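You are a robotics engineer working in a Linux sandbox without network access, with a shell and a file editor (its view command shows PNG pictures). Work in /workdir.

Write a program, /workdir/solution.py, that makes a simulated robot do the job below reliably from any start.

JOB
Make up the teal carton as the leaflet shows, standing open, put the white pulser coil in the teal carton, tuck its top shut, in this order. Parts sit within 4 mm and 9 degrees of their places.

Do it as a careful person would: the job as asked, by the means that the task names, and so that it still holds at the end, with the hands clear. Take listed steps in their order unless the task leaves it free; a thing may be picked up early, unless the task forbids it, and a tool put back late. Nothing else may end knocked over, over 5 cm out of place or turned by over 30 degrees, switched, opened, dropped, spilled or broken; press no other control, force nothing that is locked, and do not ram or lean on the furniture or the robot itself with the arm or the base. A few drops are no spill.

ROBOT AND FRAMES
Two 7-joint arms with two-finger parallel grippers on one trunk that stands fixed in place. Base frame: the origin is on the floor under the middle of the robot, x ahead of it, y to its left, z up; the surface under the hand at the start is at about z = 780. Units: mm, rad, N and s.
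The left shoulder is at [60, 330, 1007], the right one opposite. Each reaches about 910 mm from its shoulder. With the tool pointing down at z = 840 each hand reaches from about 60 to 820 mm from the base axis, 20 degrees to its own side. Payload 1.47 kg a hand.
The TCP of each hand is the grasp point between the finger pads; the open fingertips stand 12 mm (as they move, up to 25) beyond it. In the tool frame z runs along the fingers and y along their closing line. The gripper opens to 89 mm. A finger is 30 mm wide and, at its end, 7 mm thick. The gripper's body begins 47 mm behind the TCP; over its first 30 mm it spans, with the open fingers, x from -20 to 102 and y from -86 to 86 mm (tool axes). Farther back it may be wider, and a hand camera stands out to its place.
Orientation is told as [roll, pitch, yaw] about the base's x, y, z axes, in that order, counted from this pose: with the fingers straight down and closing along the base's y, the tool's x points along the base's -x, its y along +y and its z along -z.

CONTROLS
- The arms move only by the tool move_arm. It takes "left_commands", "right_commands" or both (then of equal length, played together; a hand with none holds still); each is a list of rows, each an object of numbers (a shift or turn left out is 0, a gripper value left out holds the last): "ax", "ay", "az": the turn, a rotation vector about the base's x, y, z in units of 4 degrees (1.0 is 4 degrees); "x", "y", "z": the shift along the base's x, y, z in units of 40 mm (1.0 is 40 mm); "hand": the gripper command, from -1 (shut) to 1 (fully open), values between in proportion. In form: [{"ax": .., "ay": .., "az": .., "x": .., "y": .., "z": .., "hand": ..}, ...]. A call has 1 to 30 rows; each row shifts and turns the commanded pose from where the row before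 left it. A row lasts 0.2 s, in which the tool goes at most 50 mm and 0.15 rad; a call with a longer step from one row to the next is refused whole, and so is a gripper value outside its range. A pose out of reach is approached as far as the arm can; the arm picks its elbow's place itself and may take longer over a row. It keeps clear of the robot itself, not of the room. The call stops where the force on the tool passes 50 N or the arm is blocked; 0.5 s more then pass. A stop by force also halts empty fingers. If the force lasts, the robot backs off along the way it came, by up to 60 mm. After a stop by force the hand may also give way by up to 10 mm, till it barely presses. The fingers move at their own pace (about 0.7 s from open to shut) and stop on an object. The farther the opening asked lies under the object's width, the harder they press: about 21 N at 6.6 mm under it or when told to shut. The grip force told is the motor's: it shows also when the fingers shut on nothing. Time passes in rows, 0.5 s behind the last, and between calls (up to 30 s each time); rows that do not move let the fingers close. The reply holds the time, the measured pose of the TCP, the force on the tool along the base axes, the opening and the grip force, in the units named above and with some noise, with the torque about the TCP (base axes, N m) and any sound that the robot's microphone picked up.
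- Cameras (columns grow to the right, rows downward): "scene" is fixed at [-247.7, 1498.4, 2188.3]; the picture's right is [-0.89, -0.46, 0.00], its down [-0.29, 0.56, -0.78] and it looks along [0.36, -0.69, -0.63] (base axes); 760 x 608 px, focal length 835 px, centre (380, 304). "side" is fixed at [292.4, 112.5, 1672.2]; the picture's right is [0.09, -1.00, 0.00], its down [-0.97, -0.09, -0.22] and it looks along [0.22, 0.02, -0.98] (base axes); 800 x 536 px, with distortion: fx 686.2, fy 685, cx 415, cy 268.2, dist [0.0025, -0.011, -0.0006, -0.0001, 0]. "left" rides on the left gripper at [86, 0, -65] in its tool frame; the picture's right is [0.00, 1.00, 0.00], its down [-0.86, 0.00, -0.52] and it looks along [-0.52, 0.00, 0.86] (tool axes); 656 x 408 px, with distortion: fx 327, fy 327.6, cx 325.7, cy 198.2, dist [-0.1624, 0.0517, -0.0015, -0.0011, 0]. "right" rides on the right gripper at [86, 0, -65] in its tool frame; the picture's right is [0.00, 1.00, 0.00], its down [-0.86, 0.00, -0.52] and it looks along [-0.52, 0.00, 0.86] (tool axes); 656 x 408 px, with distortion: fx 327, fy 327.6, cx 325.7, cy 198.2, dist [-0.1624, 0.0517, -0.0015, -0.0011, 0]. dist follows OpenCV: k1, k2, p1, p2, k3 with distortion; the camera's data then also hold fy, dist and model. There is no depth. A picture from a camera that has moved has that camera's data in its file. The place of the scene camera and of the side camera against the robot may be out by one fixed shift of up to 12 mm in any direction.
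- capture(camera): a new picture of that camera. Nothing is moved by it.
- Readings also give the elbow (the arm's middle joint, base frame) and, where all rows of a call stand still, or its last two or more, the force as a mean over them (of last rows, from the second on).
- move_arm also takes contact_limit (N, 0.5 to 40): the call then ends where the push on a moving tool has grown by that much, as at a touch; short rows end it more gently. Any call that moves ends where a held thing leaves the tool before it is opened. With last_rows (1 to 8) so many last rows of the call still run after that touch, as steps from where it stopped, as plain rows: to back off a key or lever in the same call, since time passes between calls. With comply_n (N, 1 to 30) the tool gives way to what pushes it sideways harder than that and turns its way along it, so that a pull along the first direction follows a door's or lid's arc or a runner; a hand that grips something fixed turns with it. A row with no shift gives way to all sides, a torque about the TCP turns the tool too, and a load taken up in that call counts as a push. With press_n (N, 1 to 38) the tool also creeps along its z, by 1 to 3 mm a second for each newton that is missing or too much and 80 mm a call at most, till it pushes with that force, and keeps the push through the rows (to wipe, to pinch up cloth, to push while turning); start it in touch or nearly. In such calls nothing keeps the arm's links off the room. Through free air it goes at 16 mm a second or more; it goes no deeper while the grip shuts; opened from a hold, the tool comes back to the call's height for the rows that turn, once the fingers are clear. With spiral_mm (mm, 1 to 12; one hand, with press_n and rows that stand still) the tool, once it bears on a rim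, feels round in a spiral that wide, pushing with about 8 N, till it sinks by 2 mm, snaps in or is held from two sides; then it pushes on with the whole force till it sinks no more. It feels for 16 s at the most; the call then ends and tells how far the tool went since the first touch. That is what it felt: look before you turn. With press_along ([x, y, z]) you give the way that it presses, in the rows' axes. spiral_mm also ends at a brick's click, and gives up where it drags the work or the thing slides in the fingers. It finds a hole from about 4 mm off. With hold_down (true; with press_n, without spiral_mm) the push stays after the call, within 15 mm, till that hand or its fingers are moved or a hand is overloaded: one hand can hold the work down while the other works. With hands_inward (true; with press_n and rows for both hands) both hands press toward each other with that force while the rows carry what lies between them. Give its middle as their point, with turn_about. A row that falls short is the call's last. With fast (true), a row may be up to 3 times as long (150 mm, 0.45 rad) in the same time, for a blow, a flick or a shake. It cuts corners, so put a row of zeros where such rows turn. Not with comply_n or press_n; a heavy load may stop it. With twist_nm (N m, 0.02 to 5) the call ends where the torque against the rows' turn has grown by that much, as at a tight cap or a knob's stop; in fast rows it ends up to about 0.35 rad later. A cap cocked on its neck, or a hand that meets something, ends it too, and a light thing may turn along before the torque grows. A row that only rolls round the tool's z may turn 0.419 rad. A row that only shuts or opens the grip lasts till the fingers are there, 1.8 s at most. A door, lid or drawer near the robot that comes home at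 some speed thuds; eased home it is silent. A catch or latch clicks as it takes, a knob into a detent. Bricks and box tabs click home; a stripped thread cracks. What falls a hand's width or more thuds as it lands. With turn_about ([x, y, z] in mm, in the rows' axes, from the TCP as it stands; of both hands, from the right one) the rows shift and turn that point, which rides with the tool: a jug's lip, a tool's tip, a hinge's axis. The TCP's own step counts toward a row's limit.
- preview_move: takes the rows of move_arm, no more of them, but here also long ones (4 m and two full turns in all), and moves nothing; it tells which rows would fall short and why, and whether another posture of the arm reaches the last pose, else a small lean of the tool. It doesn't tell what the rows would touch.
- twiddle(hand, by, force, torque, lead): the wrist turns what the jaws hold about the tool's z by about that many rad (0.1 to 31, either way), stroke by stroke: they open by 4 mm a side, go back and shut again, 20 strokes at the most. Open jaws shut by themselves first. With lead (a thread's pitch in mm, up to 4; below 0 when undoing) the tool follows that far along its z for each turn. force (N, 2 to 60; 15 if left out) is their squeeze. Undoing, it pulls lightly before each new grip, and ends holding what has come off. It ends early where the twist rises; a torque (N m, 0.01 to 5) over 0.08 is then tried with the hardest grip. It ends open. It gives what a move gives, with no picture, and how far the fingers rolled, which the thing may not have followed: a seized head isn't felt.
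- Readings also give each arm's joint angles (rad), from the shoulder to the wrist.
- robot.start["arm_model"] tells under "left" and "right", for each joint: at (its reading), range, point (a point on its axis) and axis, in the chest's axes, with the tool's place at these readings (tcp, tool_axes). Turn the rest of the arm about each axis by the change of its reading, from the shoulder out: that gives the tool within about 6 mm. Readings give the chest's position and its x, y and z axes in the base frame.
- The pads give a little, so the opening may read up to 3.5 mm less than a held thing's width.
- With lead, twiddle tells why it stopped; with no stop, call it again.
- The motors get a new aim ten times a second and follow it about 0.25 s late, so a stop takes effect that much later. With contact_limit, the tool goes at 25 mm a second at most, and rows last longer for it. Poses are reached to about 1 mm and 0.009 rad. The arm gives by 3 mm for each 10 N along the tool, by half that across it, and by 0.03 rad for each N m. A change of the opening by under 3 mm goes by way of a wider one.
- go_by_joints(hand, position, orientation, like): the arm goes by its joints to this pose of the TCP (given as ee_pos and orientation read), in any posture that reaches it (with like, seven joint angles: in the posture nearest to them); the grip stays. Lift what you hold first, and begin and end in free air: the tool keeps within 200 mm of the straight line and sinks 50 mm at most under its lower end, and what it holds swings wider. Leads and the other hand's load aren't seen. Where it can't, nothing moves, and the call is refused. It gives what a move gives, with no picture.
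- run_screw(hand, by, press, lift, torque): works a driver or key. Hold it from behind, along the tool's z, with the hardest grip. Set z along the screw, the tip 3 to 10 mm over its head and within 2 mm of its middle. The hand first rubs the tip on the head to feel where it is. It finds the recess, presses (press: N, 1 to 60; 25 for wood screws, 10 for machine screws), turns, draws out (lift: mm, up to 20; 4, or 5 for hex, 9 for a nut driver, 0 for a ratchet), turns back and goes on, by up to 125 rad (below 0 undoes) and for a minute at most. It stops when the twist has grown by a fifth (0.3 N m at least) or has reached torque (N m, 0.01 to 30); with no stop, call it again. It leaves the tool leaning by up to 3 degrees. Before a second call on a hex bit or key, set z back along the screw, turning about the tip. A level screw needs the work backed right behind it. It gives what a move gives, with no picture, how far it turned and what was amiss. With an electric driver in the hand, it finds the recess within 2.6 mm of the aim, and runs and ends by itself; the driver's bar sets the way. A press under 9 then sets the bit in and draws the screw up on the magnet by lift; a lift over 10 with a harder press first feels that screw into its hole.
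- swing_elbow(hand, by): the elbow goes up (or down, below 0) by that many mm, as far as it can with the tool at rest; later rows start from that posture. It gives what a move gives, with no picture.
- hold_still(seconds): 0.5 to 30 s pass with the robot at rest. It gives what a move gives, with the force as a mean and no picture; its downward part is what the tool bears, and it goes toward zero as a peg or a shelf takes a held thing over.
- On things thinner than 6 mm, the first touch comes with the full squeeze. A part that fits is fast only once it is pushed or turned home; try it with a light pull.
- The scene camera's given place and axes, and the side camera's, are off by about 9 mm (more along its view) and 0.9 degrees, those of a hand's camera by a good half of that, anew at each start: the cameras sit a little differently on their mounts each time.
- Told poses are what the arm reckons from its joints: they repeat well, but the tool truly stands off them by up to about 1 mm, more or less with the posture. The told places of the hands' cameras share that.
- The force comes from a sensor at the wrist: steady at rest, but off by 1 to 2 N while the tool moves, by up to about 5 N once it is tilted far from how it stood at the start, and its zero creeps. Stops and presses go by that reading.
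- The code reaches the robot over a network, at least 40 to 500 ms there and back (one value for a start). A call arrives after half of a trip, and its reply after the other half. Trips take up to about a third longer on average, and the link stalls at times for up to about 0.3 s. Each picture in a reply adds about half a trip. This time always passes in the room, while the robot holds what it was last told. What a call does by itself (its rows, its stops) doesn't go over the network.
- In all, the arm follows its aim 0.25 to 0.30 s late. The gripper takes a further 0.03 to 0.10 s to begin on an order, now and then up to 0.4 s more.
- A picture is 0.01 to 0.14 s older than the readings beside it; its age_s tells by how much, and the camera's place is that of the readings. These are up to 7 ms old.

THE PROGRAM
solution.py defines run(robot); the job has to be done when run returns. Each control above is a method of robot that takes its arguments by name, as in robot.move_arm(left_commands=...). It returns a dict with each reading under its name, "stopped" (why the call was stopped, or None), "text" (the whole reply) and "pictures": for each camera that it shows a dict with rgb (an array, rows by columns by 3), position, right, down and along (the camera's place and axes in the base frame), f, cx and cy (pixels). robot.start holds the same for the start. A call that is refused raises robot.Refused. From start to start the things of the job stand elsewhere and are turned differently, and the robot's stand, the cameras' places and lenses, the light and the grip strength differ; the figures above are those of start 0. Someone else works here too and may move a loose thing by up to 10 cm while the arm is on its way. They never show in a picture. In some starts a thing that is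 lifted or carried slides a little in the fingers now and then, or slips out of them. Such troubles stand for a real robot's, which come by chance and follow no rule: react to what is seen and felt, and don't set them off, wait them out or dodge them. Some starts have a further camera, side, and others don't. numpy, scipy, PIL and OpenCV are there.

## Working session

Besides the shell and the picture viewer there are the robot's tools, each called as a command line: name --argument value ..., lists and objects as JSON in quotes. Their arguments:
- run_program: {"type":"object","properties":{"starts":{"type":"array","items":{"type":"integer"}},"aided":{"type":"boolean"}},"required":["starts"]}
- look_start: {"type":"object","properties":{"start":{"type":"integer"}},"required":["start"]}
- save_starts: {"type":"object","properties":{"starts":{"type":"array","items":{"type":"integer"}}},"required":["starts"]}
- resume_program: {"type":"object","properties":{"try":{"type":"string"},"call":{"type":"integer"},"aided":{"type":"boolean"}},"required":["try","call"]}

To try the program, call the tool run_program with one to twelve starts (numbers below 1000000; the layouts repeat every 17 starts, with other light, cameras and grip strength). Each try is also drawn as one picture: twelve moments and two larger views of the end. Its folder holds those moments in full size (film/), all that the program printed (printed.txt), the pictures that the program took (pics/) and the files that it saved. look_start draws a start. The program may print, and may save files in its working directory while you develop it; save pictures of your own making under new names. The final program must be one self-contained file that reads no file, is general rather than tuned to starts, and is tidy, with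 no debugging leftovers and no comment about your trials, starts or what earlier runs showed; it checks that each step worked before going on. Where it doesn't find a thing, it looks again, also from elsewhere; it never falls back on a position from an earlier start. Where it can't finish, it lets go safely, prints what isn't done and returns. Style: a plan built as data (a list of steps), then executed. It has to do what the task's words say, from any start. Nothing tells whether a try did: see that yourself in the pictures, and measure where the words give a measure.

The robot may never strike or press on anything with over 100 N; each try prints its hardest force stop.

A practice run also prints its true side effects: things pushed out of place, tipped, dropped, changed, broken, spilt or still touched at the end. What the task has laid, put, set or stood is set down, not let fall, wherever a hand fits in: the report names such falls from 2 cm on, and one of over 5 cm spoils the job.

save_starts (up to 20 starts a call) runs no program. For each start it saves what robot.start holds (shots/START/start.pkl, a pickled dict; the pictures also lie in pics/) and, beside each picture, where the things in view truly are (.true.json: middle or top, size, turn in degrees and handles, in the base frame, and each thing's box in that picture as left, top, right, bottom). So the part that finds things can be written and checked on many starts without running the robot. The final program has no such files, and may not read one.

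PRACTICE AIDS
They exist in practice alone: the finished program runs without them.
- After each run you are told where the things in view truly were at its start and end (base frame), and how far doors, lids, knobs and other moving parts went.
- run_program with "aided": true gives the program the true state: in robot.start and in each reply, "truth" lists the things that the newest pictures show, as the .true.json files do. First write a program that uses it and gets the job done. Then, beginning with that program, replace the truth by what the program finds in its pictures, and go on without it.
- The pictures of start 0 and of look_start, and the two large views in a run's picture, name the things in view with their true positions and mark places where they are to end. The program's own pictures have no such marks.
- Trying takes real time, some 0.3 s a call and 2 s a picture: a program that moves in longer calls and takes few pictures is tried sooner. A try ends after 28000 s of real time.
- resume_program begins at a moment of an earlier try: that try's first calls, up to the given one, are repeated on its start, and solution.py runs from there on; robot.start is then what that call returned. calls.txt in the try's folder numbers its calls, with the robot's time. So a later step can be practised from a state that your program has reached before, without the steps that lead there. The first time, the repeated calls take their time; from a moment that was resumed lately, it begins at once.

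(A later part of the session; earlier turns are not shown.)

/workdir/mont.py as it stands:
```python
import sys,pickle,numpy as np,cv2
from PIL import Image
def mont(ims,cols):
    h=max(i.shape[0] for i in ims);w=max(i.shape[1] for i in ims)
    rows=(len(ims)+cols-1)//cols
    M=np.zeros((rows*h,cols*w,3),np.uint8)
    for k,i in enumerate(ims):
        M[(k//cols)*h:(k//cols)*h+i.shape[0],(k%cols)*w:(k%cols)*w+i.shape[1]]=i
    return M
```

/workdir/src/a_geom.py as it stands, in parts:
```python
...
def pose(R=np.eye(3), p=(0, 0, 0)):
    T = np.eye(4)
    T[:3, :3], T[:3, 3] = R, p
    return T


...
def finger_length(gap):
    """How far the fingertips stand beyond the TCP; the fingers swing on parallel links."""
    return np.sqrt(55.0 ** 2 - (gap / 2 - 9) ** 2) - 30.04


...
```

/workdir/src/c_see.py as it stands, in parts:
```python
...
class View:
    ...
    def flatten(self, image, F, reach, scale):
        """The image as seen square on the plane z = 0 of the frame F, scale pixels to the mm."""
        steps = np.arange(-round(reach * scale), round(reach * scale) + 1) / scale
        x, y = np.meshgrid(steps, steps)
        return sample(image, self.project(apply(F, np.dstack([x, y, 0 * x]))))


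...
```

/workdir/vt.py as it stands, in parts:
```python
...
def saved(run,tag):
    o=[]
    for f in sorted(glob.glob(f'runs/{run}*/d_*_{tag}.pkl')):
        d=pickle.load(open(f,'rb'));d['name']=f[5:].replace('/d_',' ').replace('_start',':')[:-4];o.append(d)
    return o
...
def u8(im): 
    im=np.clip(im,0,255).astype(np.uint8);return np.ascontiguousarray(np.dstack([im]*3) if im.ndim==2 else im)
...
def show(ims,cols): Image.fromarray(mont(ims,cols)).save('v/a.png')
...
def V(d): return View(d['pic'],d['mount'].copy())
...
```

```bash
cd /workdir && cat src/c_see.py src/e_plan.py src/z_dev.py mk.py
```

```text
# ---------------------------------------------------------------- pictures

class View:
    """A hand camera's picture, freed of distortion and colour cast, with the camera's place."""

    def __init__(self, picture, mount):
        self.mount = mount             # shared by all views of one camera
        axes = np.column_stack([picture[name] for name in ("right", "down", "along")])
        self.told = pose(Rotation.from_matrix(axes).as_matrix(), picture["position"])
        lens = np.array([[picture["f"], 0, picture["cx"]],
                         [0, picture.get("fy", picture["f"]), picture["cy"]], [0, 0, 1]])
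        raw = np.asarray(picture["rgb"], np.float32)
        pale = raw[(raw.min(2) > np.maximum(0.6 * raw.max(2), 60)) & (raw.max(2) < 250)]
        if len(pale) > 1000:
            raw = raw / np.median(pale / pale.mean(1, keepdims=True), 0)
        border = 40
        self.lens = lens + np.outer((border, border, 0), Z)
        self.size = (raw.shape[1] + 2 * border, raw.shape[0] + 2 * border)
        maps = cv2.initUndistortRectifyMap(lens, np.array(picture.get("dist", [0.0] * 5), float),
                                           None, self.lens, self.size, cv2.CV_32FC1)
        self.rgb = cv2.remap(raw, *maps, cv2.INTER_LINEAR, borderMode=cv2.BORDER_REPLICATE)
        self.valid = cv2.remap(np.ones(raw.shape[:2], np.float32), *maps, cv2.INTER_NEAREST)
        self.blue = cv2.GaussianBlur(self.rgb[..., 2] - self.rgb[..., 0], (0, 0), 0.8)
        self.tint = self.blue / (cv2.GaussianBlur(self.rgb.max(2), (0, 0), 0.8) + 25)
        self.ink = np.clip((self.tint - 0.1) / 0.2, 0, 1) * self.valid

    @property
    def camera(self):
        return self.told @ nudge(self.mount)

    def project(self, points):
        rays = apply(inv(self.camera), points) @ self.lens.T
        return rays[..., :2] / np.maximum(rays[..., 2:], 1)

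    def on_level(self, pixel, height):
        """The point at that height which a pixel shows."""
        ray = self.camera[:3, :3] @ np.linalg.solve(self.lens, np.r_[pixel, 1])
        return self.camera[:3, 3] + ray * (height - self.camera[2, 3]) / min(ray[2], -1e-3)

    def flatten(self, image, F, reach, scale):
        """The image as seen square on the plane z = 0 of the frame F, scale pixels to the mm."""
        steps = np.arange(-round(reach * scale), round(reach * scale) + 1) / scale
        x, y = np.meshgrid(steps, steps)
        return sample(image, self.project(apply(F, np.dstack([x, y, 0 * x]))))


def disc(radius):
    return cv2.getStructuringElement(cv2.MORPH_ELLIPSE, (2 * radius + 1, 2 * radius + 1))


def sample(image, pixels):
    grid = np.float32(pixels).reshape(len(pixels), -1, 2)
    return cv2.remap(image, grid, None, cv2.INTER_LINEAR).reshape(pixels.shape[:-1] + image.shape[2:])


# ---------------------------------------------------------------- the carton in pictures

@dataclass(frozen=True)
class Carton:
    """Where the carton is and how it is folded; an end is the angles of lid, tuck and dust flaps."""
    K: np.ndarray
    corner: float = 90
    top: tuple = (0, 0, 0)
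    bottom: tuple = (0, 0, 0)

    def changed(self, by):
        """The carton shifted (3 values), turned (3), sheared (1), with top and bottom folded (2 each)."""
        return Carton(self.K @ nudge(by), self.corner + by[6],
                      tuple(self.top + np.r_[by[7:9], 0]), tuple(self.bottom + np.r_[by[9:11], 0]))

    def panels(self):
        """Corners of all panels, anticlockwise from outside, and which of them are printed."""
        corners, printed = [], []

        def add(F, outline, ink):
            corners.append(apply(F, [(x, y, CARD) for x, y in outline]))
            printed.append(ink)

        def strip(start, end, root, tip):
            return [(root[0], start), (root[1], start), (tip[1], end), (tip[0], end)]

        slant = rot(Y, self.corner) @ Z
        front = pose(frame(X, -Z), HALF * slant)
        side = pose(frame(np.cross(slant, Y), slant), HALF * Z)
        half_turn, upside_down, full = pose(rot(Y, 180)), pose(rot(Z, 180)), (-HALF, HALF)
        back, label = half_turn @ front, half_turn @ side
        add(front, strip(-HALF, HALF, full, full), True)
        add(back, strip(-HALF, HALF, full, full), True)
        add(side, strip(-21.4, 21.4, full, full), True)
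        for quarter, (end, width) in enumerate(2 * ((21.4, HALF), (HALF, 21.4))):
            add(label @ pose(rot(Z, 90 * quarter)), strip(16.8, end, (-16.8, 16.8), (-width, width)), True)
        add(label, strip(-16.8, 16.8, (-16.8, 16.8), (-16.8, 16.8)), False)
        for wall, turn, (lid, tuck, flap) in ((back, BASE, self.top), (front, upside_down, self.bottom)):
            F = wall @ turn @ pose(rot(X, -lid), (0, 22.5, 0))
            root, tip = (8.9, 15.7) if wall is back else (HALF, HALF)
            add(F, strip(0, LID, (-HALF, root), (-HALF, tip)), True)
            add(F, strip(0, LID, (root, HALF), (tip, HALF)), False)
            add(F @ pose(rot(X, -tuck), (0, LID, 0)), strip(0, TUCK, (-20.8, 20.8), (-19, 19)), True)
            for root in (side, label):
                F = root @ turn @ pose(rot(X, -flap), (0, 21.6, 0))
                add(F, strip(0, FLAP, (-21, 21), (-18, 18)), False)
        return apply(self.K, corners), np.array(printed)


class Outline:
    """Points along the border of the print, as far as one view shows it."""

    def __init__(self, view, carton):
        self.view = view
        corners, printed = carton.panels()
        pixels = view.project(corners)
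        depth = np.linalg.norm(corners.mean(1) - view.camera[:3, 3], axis=1)
        along = np.roll(pixels, -1, 1) - pixels
        inked = printed & ((pixels[..., 0] * along[..., 1] - pixels[..., 1] * along[..., 0]).sum(1) < 0)
        owner = np.zeros(view.size[::-1], np.float32)
        for i in np.argsort(-depth):
            cv2.fillConvexPoly(owner, np.int32(pixels[i].clip(-4e3, 4e3) * 16),
                               float(i + 1 if inked[i] else 0), shift=4)
        lengths = np.linalg.norm(np.roll(corners, -1, 1) - corners, axis=2)
        spots = np.array([(i, j, t) for i in range(len(corners)) for j in range(4)
                          for t in np.arange(3.5, lengths[i, j] - 3, 2) / lengths[i, j]])
        self.panel, self.edge, self.part = spots[:, 0].astype(int), spots[:, 1].astype(int), spots[:, 2:]
        way = along[self.panel, self.edge]
        self.normal = way[:, ::-1] * (-1, 1) / (np.linalg.norm(way, axis=1, keepdims=True) + 1e-9)
        probes = self.across(self.pixels(corners), np.array([-1.2, 2.0, 4.0]))
        owners = sample(owner, probes.round())
        keep = (owners[:, 0] == self.panel + 1) & (owners[:, 1:].max(1) == 0)
        keep &= sample(view.valid, probes).min(1) > 0.99
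        for name in ("panel", "edge", "part", "normal"):
            setattr(self, name, getattr(self, name)[keep])

    def points(self, corners):
        start, end = corners[self.panel, self.edge], corners[self.panel, (self.edge + 1) % 4]
        return start + (end - start) * self.part

    def pixels(self, corners):
        return self.view.project(self.points(corners))

    def across(self, pixels, steps):
        return pixels[..., None, :] + self.normal[:, None] * steps[:, None]

    def contrast(self, pixels, width):
        """How much more ink lies just inside these places than just outside, from -1 to 1."""
        inside, outside = (sample(self.view.ink, pixels + self.normal * way) for way in (-width, width))
        return (inside - outside).mean(-1)

    def seek(self, corners, reach):
        """Where the print ends, searched that many pixels across the border; and whether it does."""
        pixels = self.pixels(corners)
        steps = np.arange(-reach - 2, reach + 2.1, 0.5)
        probes = self.across(pixels, steps)
        blue, tint = sample(self.view.blue, probes), sample(self.view.tint, probes)
        red = sample(self.view.rgb[..., 0], probes)
        fall = blue[:, :-4] - blue[:, 4:]
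        fall += np.minimum(0.5 * abs(red[:, :-4] - red[:, 4:]), 2 * np.maximum(fall, 0))
        rows = np.arange(len(pixels))
        best = 2 + np.argmax(fall[:, 2:-2] * (1 - 0.5 * (steps[4:-4] / reach) ** 2), 1)
        before, peak, after = (fall[rows, best + k] for k in (-2, 0, 2))
        offset = steps[best + 2] + 0.5 * (after - before) / np.maximum(2 * peak - before - after, 1e-3)
        found = (peak >= np.maximum(before, after)) & (peak > 4)
        found &= tint[rows, best - 2] - tint[rows, np.minimum(best + 6, len(steps) - 1)] > 0.08
        return pixels + self.normal * (offset * found)[:, None], found


def fit(views, carton, doubt, calibrate=None, reach=16):
    """Bring the carton's model onto the pictures. doubt tells how far each value of
    Carton.changed may be off; calibrate is a camera's mount that is to be solved as well.
    Returns the carton and the share of its border that the pictures confirm."""
    doubt = np.r_[doubt, np.zeros(11 - len(doubt)), MOUNT_DOUBT if calibrate is not None else []]
    free = np.flatnonzero(doubt)
    values = np.r_[np.zeros(11), calibrate if calibrate is not None else []]

    def model(trial):
        if calibrate is not None:
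            calibrate[:] = trial[11:]
        return carton.changed(trial)

    def misses(trial):
        corners = model(trial).panels()[0]
        return np.concatenate([((o.pixels(corners) - aim) * o.normal).sum(1)
                               for o, (aim, _) in zip(outlines, targets)])

    for reach in np.geomspace(reach, 2, 10).round():
        outlines = [o for o in (Outline(view, model(values)) for view in views) if len(o.panel)]
        if not outlines:
            return carton, 0.0
        corners = model(values).panels()[0]
        targets = [o.seek(corners, reach) for o in outlines]
        found = np.concatenate([ok for _, ok in targets])
        miss = misses(values)
        slopes = np.column_stack([(misses(values + 0.1 * np.eye(len(values))[i]) - miss) / 0.1 for i in free])
        step = np.zeros(len(free))
        for _ in range(5):
            weight = found / (1 + ((miss + slopes @ step) / (reach / 3)) ** 2) / 4
            prior = doubt[free] ** -2.0
            step = -np.linalg.solve(slopes.T * weight @ slopes + np.diag(prior),
                                    slopes.T * weight @ miss + prior * values[free])
        values[free] += step
    return model(values), float(np.mean(found & (abs(miss + slopes @ step) < 1.5)))


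def search(view, cartons, reach, step):
    """Slide each of these cartons over the table; returns the score and the carton that match best."""
    steps = np.arange(-reach, reach + 1e-6, step)
    moves = np.array([(x, y, 0) for x in steps for y in steps])
    best = (0.0, cartons[0])
    for carton in cartons:
        outline = Outline(view, carton)
        if len(outline.panel) < 20:
            continue
        points = outline.points(carton.panels()[0])
        width = step * view.lens[0, 0] / np.linalg.norm(points.mean(0) - view.camera[:3, 3])
        scores = outline.contrast(view.project(points + moves[:, None]), max(width, 2))
        if scores.max() > best[0]:
            best = (scores.max(), replace(carton, K=shift(carton.K, moves[scores.argmax()])))
    return best


def folds(view, carton, end):
    """The carton with the lid and tuck of one end at the angles that the picture shows."""
    def evidence(trial):
        outline = Outline(view, trial)
        if not len(outline.panel):
            return 0
        return (outline.contrast(outline.pixels(trial.panels()[0]), 2.5) - 0.35) * len(outline.panel)

    dust = getattr(carton, end)[2]
    best = max((replace(carton, **{end: (lid, tuck, dust)})
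                for lid in range(-75, 31, 3) for tuck in range(0, 131, 13)), key=evidence)
    doubt = np.zeros(11)
    doubt[[7, 8] if end == "top" else [9, 10]] = 4, 12
    return fit([view], best, doubt, reach=5)[0]


def patches(view, height):
    """Middles of the strongly coloured patches that are about as large as the carton."""
    vivid = cv2.morphologyEx(np.uint8((view.tint > 0.3) * view.valid), cv2.MORPH_CLOSE, disc(3))
    _, _, stats, middles = cv2.connectedComponentsWithStats(vivid)
    for area, middle in zip(stats[1:, cv2.CC_STAT_AREA], middles[1:]):
        point = view.on_level(middle, height)
        scale = np.linalg.norm(point - view.camera[:3, 3]) / view.lens[0, 0]
        if 300 < area * scale ** 2 < 20000 and np.linalg.norm(point[:2]) < 900:
            yield point


def lying(place, yaw, corner, floor=TABLE + REST):
    """The carton lying on its front if it is flat, else on its label, opened by that angle."""
    tip = 90 if corner < 15 else 90 - corner
    height = floor + CARD + HALF * np.sin(np.radians(corner))
    return Carton(pose(rot(Z, yaw) @ rot(Y, tip), [*place[:2], height]), corner)


# ---------------------------------------------------------------- the coil in pictures

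def spot_coil(view, F, reach, count=1):
    """The best matches of the coil's two copper pins and the stud between them in the plane z = 0
    of the frame F, as pairs of a score and a frame whose x runs through the pins."""
    scale = 1 if reach > 60 else 3
    rgb = cv2.GaussianBlur(view.flatten(view.rgb * view.valid[..., None], F, reach, scale), (0, 0), 0.9 * scale)
    light = rgb.max(2) + 25
    copper = np.maximum(rgb @ np.float32([1, -0.7, -0.3]) / light, -0.03)

    def around(image, offset):
        return [cv2.warpAffine(image, np.c_[np.eye(2), way * scale * offset[:2]], image.shape[::-1],
                               borderMode=cv2.BORDER_REPLICATE) for way in (1, -1)]

    best, angle = np.full(copper.shape, -1.0), np.zeros(copper.shape)
    for yaw in np.arange(0, 180, 15 if scale == 1 else 3):
        along, aside, _ = rot(Z, yaw).T
        pins = around(copper, PIN * along)
        plain = np.max(around(copper, 7 * aside) + [copper], 0)
        white = np.minimum(*around(light, 7 * aside))
        score = 0.7 * np.minimum(*pins) + 0.15 * sum(pins) - plain
        score *= 1 + 3 * np.clip(1 - light / white, 0, 0.35)
        angle[score > best] = yaw
        best = np.maximum(best, score)
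    matches = []
    for _ in range(count):
        row, column = np.unravel_index(best.argmax(), best.shape)
        place = np.r_[(np.array([column, row]) - len(best) // 2) / scale, 0]
        matches.append((best[row, column], F @ pose(rot(Z, angle[row, column]), place)))
        cv2.circle(best, (int(column), int(row)), 30 * scale, -1, -1)
    return matches


# ---------------------------------------------------------------- the table in pictures

class TableMap:
    """How far each place on the table is from its edges and from the tall things on it."""
    F, REACH, SCALE = pose(p=(550, 0, TABLE)), 450, 0.5

    def __init__(self, views, blank):
        cells = np.mgrid[:2 * round(self.REACH * self.SCALE) + 1, :2 * round(self.REACH * self.SCALE) + 1]
        away = np.linalg.norm(np.dstack(cells[::-1]) - self.cell(blank), axis=2) / self.SCALE
        free, tall = np.zeros(away.shape, bool), np.zeros(away.shape, bool)
        for view in views:
            seen = view.flatten(view.valid, self.F, self.REACH, self.SCALE) > 0.99
            rgb = view.flatten(cv2.GaussianBlur(view.rgb, (0, 0), 1), self.F, self.REACH, self.SCALE)
            light = rgb.mean(2) + 15
            hue = (rgb - rgb.mean(2, keepdims=True)) / light[..., None]
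            steep = cv2.morphologyEx(np.log(light), cv2.MORPH_GRADIENT, disc(1))
            plain = seen & (steep < 0.09) & (light > 75) & (np.ptp(hue, axis=2) < 0.2)
            plain = cv2.morphologyEx(np.uint8(plain), cv2.MORPH_OPEN, disc(6))
            labels = cv2.connectedComponents(plain)[1]
            votes = np.bincount(labels.ravel(), (plain * light ** 2 * (away < 160)).ravel())
            free |= (labels == votes.argmax()) & (plain > 0)
            redness = (hue[..., 0] - hue[..., 1]) * (seen & (light > 35) & (away > 95))
            leaflet, box = (cv2.morphologyEx(np.uint8(mask), cv2.MORPH_OPEN, disc(9))
                            for mask in (redness < -0.1, redness > 0.2))
            tall |= ((leaflet > 0) & ~free) | (cv2.dilate(box, disc(12)) > 0)
        self.top = cv2.morphologyEx(np.uint8(free | (away < 40)), cv2.MORPH_CLOSE, disc(25))
        self.to_edge = cv2.distanceTransform(self.top, cv2.DIST_L2, 5) / self.SCALE
        self.to_tall = cv2.distanceTransform(np.uint8(~tall), cv2.DIST_L2, 5) / self.SCALE

    def cell(self, points):
        return (apply(inv(self.F), points)[..., :2] + self.REACH) * self.SCALE

    def at(self, distances, points):
        return sample(distances, self.cell(np.reshape(points, (-1, 3))))


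# ---------------------------------------------------------------- the plan

Step = namedtuple("Step", "name action arguments", defaults=((),))

PLAN = [
    Step("find the blank", Job.find_blank),
    Step("survey the table", Job.survey),
    Step("measure the blank", Job.sight_blank),
    Step("open the blank", Job.open_blank),
    Step("lift the carton", Job.lift_tube),
    Step("square the carton", Job.square),
    Step("crease the bottom tuck", Job.crease, ("bottom",)),
    Step("feel the bottom rim", Job.feel, ("bottom",)),
    Step("fold the bottom dust flaps", Job.pinch_flaps),
    Step("tuck the bottom shut", Job.tuck, ("bottom",)),
    Step("turn the carton over", Job.turn_over),
    Step("check the hold", Job.check_hold),
    Step("crease the top tuck", Job.crease, ("top",)),
    Step("lay the top lid back", Job.lay_back),
    Step("stand the carton", Job.stand),
    Step("pick up the coil", Job.pick_coil),
    Step("put the coil in", Job.put_coil),
    Step("steady the carton", Job.steady),
    Step("feel the top rim", Job.feel, ("top",)),
    Step("fold the top dust flaps", Job.push_flaps),
    Step("tuck the top shut", Job.tuck, ("top",)),
    Step("let go", Job.finish),
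]
TRIES = 3


def execute(job, index=0):
    names = [step.name for step in PLAN]
    failures = Counter()
    while index < len(PLAN):
        step = PLAN[index]
        try:
            step.action(job, *step.arguments)
            index += 1
        except Setback as setback:
            print(f"{step.name}: {setback}")
            failures[index] += 1
            if failures[index] >= TRIES or setback.back_to == "give up":
                job.give_up()
                print("Not done:", ", ".join(names[index:]))
                return
            job.clear_hands()
            index = names.index(setback.back_to or step.name)
    print("The coil is in the carton, and the carton is shut.")


def run(robot):
    execute(Job(robot))


# ======== dev overlay
import pickle,base64,sys
np.set_printoptions(precision=1,suppress=True,linewidth=170)
#PARTS
DEV=dict(calls=0,tag='',n=0,truth=None,line='',job=None)
def err(K,T): D=inv(T)@K;return np.r_[D[:3,3],np.degrees(rotvec(D[:3,:3]))]
def note(*a): DEV['line']+=' '+' '.join(f'{x:.1f}' if isinstance(x,float) else str(x) for x in a)
class Spy:
    def __init__(s,robot): s.r=robot;s.start=robot.start;s.Refused=robot.Refused
    def __getattr__(s,n):
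        def f(**k):
            DEV['calls']+=1;o=getattr(s.r,n)(**k)
            if n=='capture':
                j=DEV['job'];DEV['truth']=o.get('truth');DEV['n']+=1
                pickle.dump(dict(pic=o['pictures'][k['camera']],truth=o.get('truth'),left=j.left.pose,right=j.right.pose,side=k['camera'],gaps=(j.left.gap,j.right.gap),mount=getattr(j,k['camera']).mount.copy(),carton=j.carton and vars(j.carton)),open(f"d_{DEV['calls']:04d}_{DEV['tag']}.pkl",'wb'))
            elif o['stopped']:note('<'+o['stopped'][:38]+'>')
            return o
        return f
def angles(end,keys='L T D1 D2'):
    p=parts(DEV['truth']);return '/'.join(f"{p[end[0].upper()+k]['now']:.0f}" if end[0].upper()+k in p else '-' for k in keys.split())
_fit=fit
def fit(views,carton,doubt,calibrate=None,reach=16):
    c,q=_fit(views,carton,doubt,calibrate,reach);p=parts(DEV['truth']);K=true_pose(p)
    if VERBOSE and reach!=5 and K is not None:note(f'q{q:.2f}',err(c.K,K).round(1).tolist().__str__().replace(' ',''),f"S{c.corner:.0f}/{p['S']['now'] if 'S' in p else -1:.0f}")
    elif reach!=5 and (q<.7 or K is not None and abs(err(c.K,K)[:3]).max()>2):note(f'q{q:.2f}',err(c.K,K).round(0).astype(int) if K is not None else '')
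    return c,q
def wrap_step(step):
    def action(job,*a):
        DEV['tag']=step.action.__name__+''.join(x[0] for x in a)
        pickle.dump((DEV['calls'],step.name,{k:(vars(v) if k in('carton','table') and v else v) for k,v in vars(job).items() if k not in('link','left','right','views')},[{k:v for k,v in vars(x).items() if k!='link'} for x in(job.left,job.right)]),open(f"state_{DEV['calls']:04d}_{DEV['tag']}.pkl",'wb'))
        c0=DEV['calls']
        try:
            r=step.action(job,*a);n=step.action.__name__
            if n=='survey':note('spot',job.spot[:2,3],round(heading(job.spot[:3,0])),'mount',job.right.mount[:3])
            if n=='crease':note('saw %.0f/%.0f'%getattr(job.carton,a[0])[:2],'true',angles(a[0],'L T'))
            if n=='feel':note(apply(inv(job.carton.K@ENDS[a[0]]),job.E[:3,3])[[0,2]])
            if n=='tuck':note(angles(a[0]))
            if n in('put_coil','finish','pick_coil','survey') and 'coil' in parts(DEV['truth']):
                c=parts(DEV['truth'])['coil'];K=true_pose(parts(DEV['truth']))
                if n=='put_coil' and K is not None:note('in K',apply(inv(K),c['centre']),wrap(c['yaw']-heading(K[:3,0]),180).round(),c['tilt'],'seen',apply(inv(K),job.coil[:3,3])[[0,2]],angles('top'))
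                elif n!='finish':note('coil err',job.coil[:2,3]-c['centre'][:2])
            return r
        finally:
            if DEV['line']:print(f"{c0} {DEV['tag']}:{DEV['line']}");DEV['line']=''
            if STOP==DEV['tag']:raise SystemExit
    return step._replace(action=action)
_settle=Job.settle
def settle(s,x,z,within,lean=10):
    if z==6.2 and PEEK:s.link.robot.capture(camera='right');note(f"{x:.1f}:{angles(DEV['tag'][-1],'L T')}")
    elif z==6.2:note(f'{x:.1f}')
    _settle(s,x,z,within,lean)
Job.settle=settle
VERBOSE,PEEK,STOP,STATE=0,0,'',None
#OPTIONS
PLAN=[wrap_step(s) for s in PLAN]
def run(robot):
    resumed=STATE and robot.start['clock']>0
    if resumed:robot.start.setdefault('pictures',{})
    job=DEV['job']=Job(Spy(robot));index=0;DEV['truth']=robot.start.get('truth')
    if resumed:
        DEV['calls'],name,state,arms=pickle.loads(__import__('zlib').decompress(base64.b64decode(STATE)));index=[s.name for s in PLAN].index(name)
        for k,v in state.items():
            if k=='carton' and v:v=Carton(**v)
            if k=='table' and v:t=TableMap.__new__(TableMap);vars(t).update(v);v=t
            setattr(job,k,v)
        for a,d in zip((job.left,job.right),arms):vars(a).update(d)
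    try:execute(job,index)
    except SystemExit:pass
    print('calls',DEV['calls'],'t',round(job.link.reading['clock']))
#!/usr/bin/env python3
# mk.py [final] [OPT=val ...] [resume=RUN:tag]
import sys,glob,base64,zlib,pickle,numpy as np
s=''.join(open(f'src/{f}.py').read() for f in('a_geom','b_arm','c_see','d_job','e_plan'))
if 'final' not in sys.argv:
    x=open('x_job.py').read();opts=''
    for a in sys.argv[1:]:
        k,v=a.split('=',1)
        if k=='resume':
            run,tag=v.split(':');f=sorted(glob.glob(f'runs/{run}*/state_*{tag}.pkl'))[0];d=pickle.load(open(f,'rb'))
            t=d[2].get('table')
            if t:
                for n in('to_edge','to_tall'):t[n]=np.minimum(t[n],130).round().astype(np.float32)
            opts+=f'STATE={base64.b64encode(zlib.compress(pickle.dumps(d),9))!r}\n';print(f,'call',d[0])
        elif k=='extra':s+=open(v).read()
        else:opts+=f'{k}={v!r}\n' if k=='STOP' else f'{k}={v}\n'
    s+=open('src/z_dev.py').read().replace('#PARTS',x[x.index('SHORT='):x.index('def holder_grip')]).replace('#OPTIONS',opts)
compile(s,'s','exec');open('solution.py','w').write(s)
```

```bash
cd /workdir; cat vt.py dv.py; ls runs | tail -20
```

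```text
# offline vision helpers
import json,glob,os,sys,time
from mont import *
for f in ('a_geom','b_arm','c_see','d_job'):exec(compile(open(f'/workdir/src/{f}.py').read(),f,'exec'))
np.set_printoptions(precision=1,suppress=True,linewidth=150)
src=open('/workdir/x_job.py').read();exec(src[src.index('SHORT='):src.index('def holder_grip')])
def shot(n,cam):
    d=pickle.load(open(f'shots/{n}/start.pkl','rb'));tr=[]
    for c in ('left','right','scene'):tr+=json.load(open(f'shots/{n}/pics/000_{c}.true.json'))['things']
    return View(d['pictures'][cam],np.zeros(6)),tr
def saved(run,tag):
    o=[]
    for f in sorted(glob.glob(f'runs/{run}*/d_*_{tag}.pkl')):
        d=pickle.load(open(f,'rb'));d['name']=f[5:].replace('/d_',' ').replace('_start',':')[:-4];o.append(d)
    return o
def trueW(tr):
    g=parts(tr)['G'];R=rot(Z,g['yaw']+180);p=np.array(g['top'])+R@[-22,20.55,0];p[2]=TABLE;return pose(R,p)
def u8(im): 
    im=np.clip(im,0,255).astype(np.uint8);return np.ascontiguousarray(np.dstack([im]*3) if im.ndim==2 else im)
def label(im,t): cv2.putText(im,str(t),(2,12),0,.45,(255,255,0),1);return im
def show(ims,cols): Image.fromarray(mont(ims,cols)).save('v/a.png')
def draw(v,c,half=110,sc=2):
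    o=Outline(v,c);cs=c.panels()[0];px=o.pixels(cs);aim,ok=o.seek(cs,3) if len(px) else (px,[])
    m=v.project(c.K[:3,3]).round().astype(int);im=cv2.copyMakeBorder(u8(v.rgb),half,half,half,half,0);m=np.clip(m,0,np.array(v.size)-1)
    im=cv2.resize(im[m[1]:m[1]+2*half,m[0]:m[0]+2*half],None,fx=sc,fy=sc,interpolation=cv2.INTER_CUBIC)
    f=lambda p:tuple(int(round(x)) for x in ((p-m+half+.5)*sc-.5))
    for p,a,k in zip(px,aim,ok):cv2.circle(im,f(p),1,(255,0,0) if not k else (255,255,0),-1)
    return im
def err(K,T): D=inv(T)@K;return np.r_[D[:3,3],np.degrees(rotvec(D[:3,:3]))]
def trueC(tr):
    p=parts(tr);K=true_pose(p);g=lambda k:p[k]['now'] if k in p else 0
    return None if K is None else Carton(K,p['S']['now'] if 'S' in p else 90,(g('TL'),g('TT'),(g('TD1')+g('TD2'))/2),(g('BL'),g('BT'),(g('BD1')+g('BD2'))/2))
def V(d): return View(d['pic'],d['mount'].copy())
def C(d): return Carton(**d['carton'])
#!/usr/bin/env python3
# dv.py run scale cols tags...  -> v/a.png   (views saved by the dev overlay); env CROP=x0,y0,x1,y1
import sys,glob,os
from mont import *
sc=float(sys.argv[2]);cols=int(sys.argv[3]);ims=[]
for pat in sys.argv[1].split(','):
  for run in sorted(glob.glob(f'runs/{pat}*')):
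    for n in sys.argv[4:]:
        for f in sorted(glob.glob(f'{run}/d_*_{n}.pkl')):
            im=np.array(pickle.load(open(f,'rb'))['pic']['rgb'])
            if os.environ.get('CROP'):x0,y0,x1,y1=map(int,os.environ['CROP'].split(','));im=im[y0:y1,x0:x1]
            im=cv2.resize(im,None,fx=sc,fy=sc,interpolation=cv2.INTER_CUBIC if sc>1 else cv2.INTER_AREA)
            cv2.putText(im,run[5:]+os.path.basename(f)[1:-4],(4,14),0,.45,(255,255,0),1);ims.append(im)
Image.fromarray(mont(ims,cols)).save('v/a.png');print(len(ims))
032_start12
033_start12
034_start12
035_start10
035_start12
035_start14
036_start2
037_start2
038_start2
039_start2
039_start9
040_start9
041_start1
041_start9
042_start1
042_start9
043_start1
043_start9
044_start1
045_start1
```

```bash
cd /workdir && ls runs/044_start1/*.pkl runs/045_start1/*.pkl | xargs -n1 basename | tr '\n' ' '; cat > t1.py <<'E'
from vt import *
ds=saved('044','survey')+saved('045','tuckb')+saved('044','creaseb')
for d in ds:print(d['name'],d['side'],d['gaps'],d['mount'])
ims=[]
for d in (ds[3],ds[-1],saved('045','tuckb')[0]):
    v=V(d);T=d['right'];g=d['gaps'][1]
    F=T@pose(np.column_stack([Y,Z,X]),(15,0,finger_length(g)-25))
    im=u8((v.flatten(v.rgb*v.valid[...,None],F,62,4)/255)**.6*255)
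    c=lambda y,z:(int((y+62)*4),int((z+25+62)*4))
    for s in(-1,1):
        cv2.line(im,c(s*g/2,0),c(s*g/2,-60),(255,0,0),1)
    for z in range(0,-61,-10):cv2.line(im,c(-62,z),c(-55,z),(255,255,0),1);cv2.line(im,c(-3,z),c(3,z),(255,255,0),1)
    cv2.line(im,c(-62,0),c(62,0),(255,0,0),1)
    ims.append(im[100:400])
show(ims,3)
E
python3 t1.py
```

```text
d_0006_survey.pkl d_0008_survey.pkl d_0010_survey.pkl d_0016_survey.pkl d_0018_survey.pkl d_0020_survey.pkl d_0026_sight_blank.pkl d_0028_sight_blank.pkl d_0030_sight_blank.pkl d_0032_sight_blank.pkl d_0034_open_blank.pkl d_0036_open_blank.pkl d_0047_lift_tube.pkl d_0049_lift_tube.pkl d_0056_square.pkl d_0066_square.pkl d_0074_creaseb.pkl state_0000_find_blank.pkl state_0002_survey.pkl state_0022_sight_blank.pkl state_0032_open_blank.pkl state_0045_lift_tube.pkl state_0053_square.pkl state_0066_creaseb.pkl d_0074_creaseb.pkl d_0108_tuckb.pkl d_0114_tuckb.pkl d_0121_tuckb.pkl state_0066_creaseb.pkl state_0074_feelb.pkl state_0094_pinch_flaps.pkl state_0100_tuckb.pkl 044:1 0006_survey right (88.7, 88.7) [0. 0. 0. 0. 0. 0.]
044:1 0008_survey right (88.7, 88.7) [0. 0. 0. 0. 0. 0.]
044:1 0010_survey right (88.7, 88.7) [0. 0. 0. 0. 0. 0.]
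044:1 0016_survey right (88.7, 88.7) [ 1.2  1.5 17.1 -0.2  0.  -0. ]
044:1 0018_survey right (88.7, 88.7) [ 1.2  1.5 17.1 -0.2  0.  -0. ]
044:1 0020_survey right (88.7, 88.7) [ 1.2  1.5 17.1 -0.2  0.  -0. ]
045:1 0108_tuckb right (45.5, 23.9) [ 1.2  1.5 17.1 -0.2  0.  -0. ]
045:1 0114_tuckb right (45.5, 23.9) [ 1.2  1.5 17.1 -0.2  0.  -0. ]
045:1 0121_tuckb right (45.5, 23.9) [ 1.2  1.5 17.1 -0.2  0.  -0. ]
044:1 0074_creaseb right (45.5, 16.0) [ 1.2  1.5 17.1 -0.2  0.  -0. ]
```

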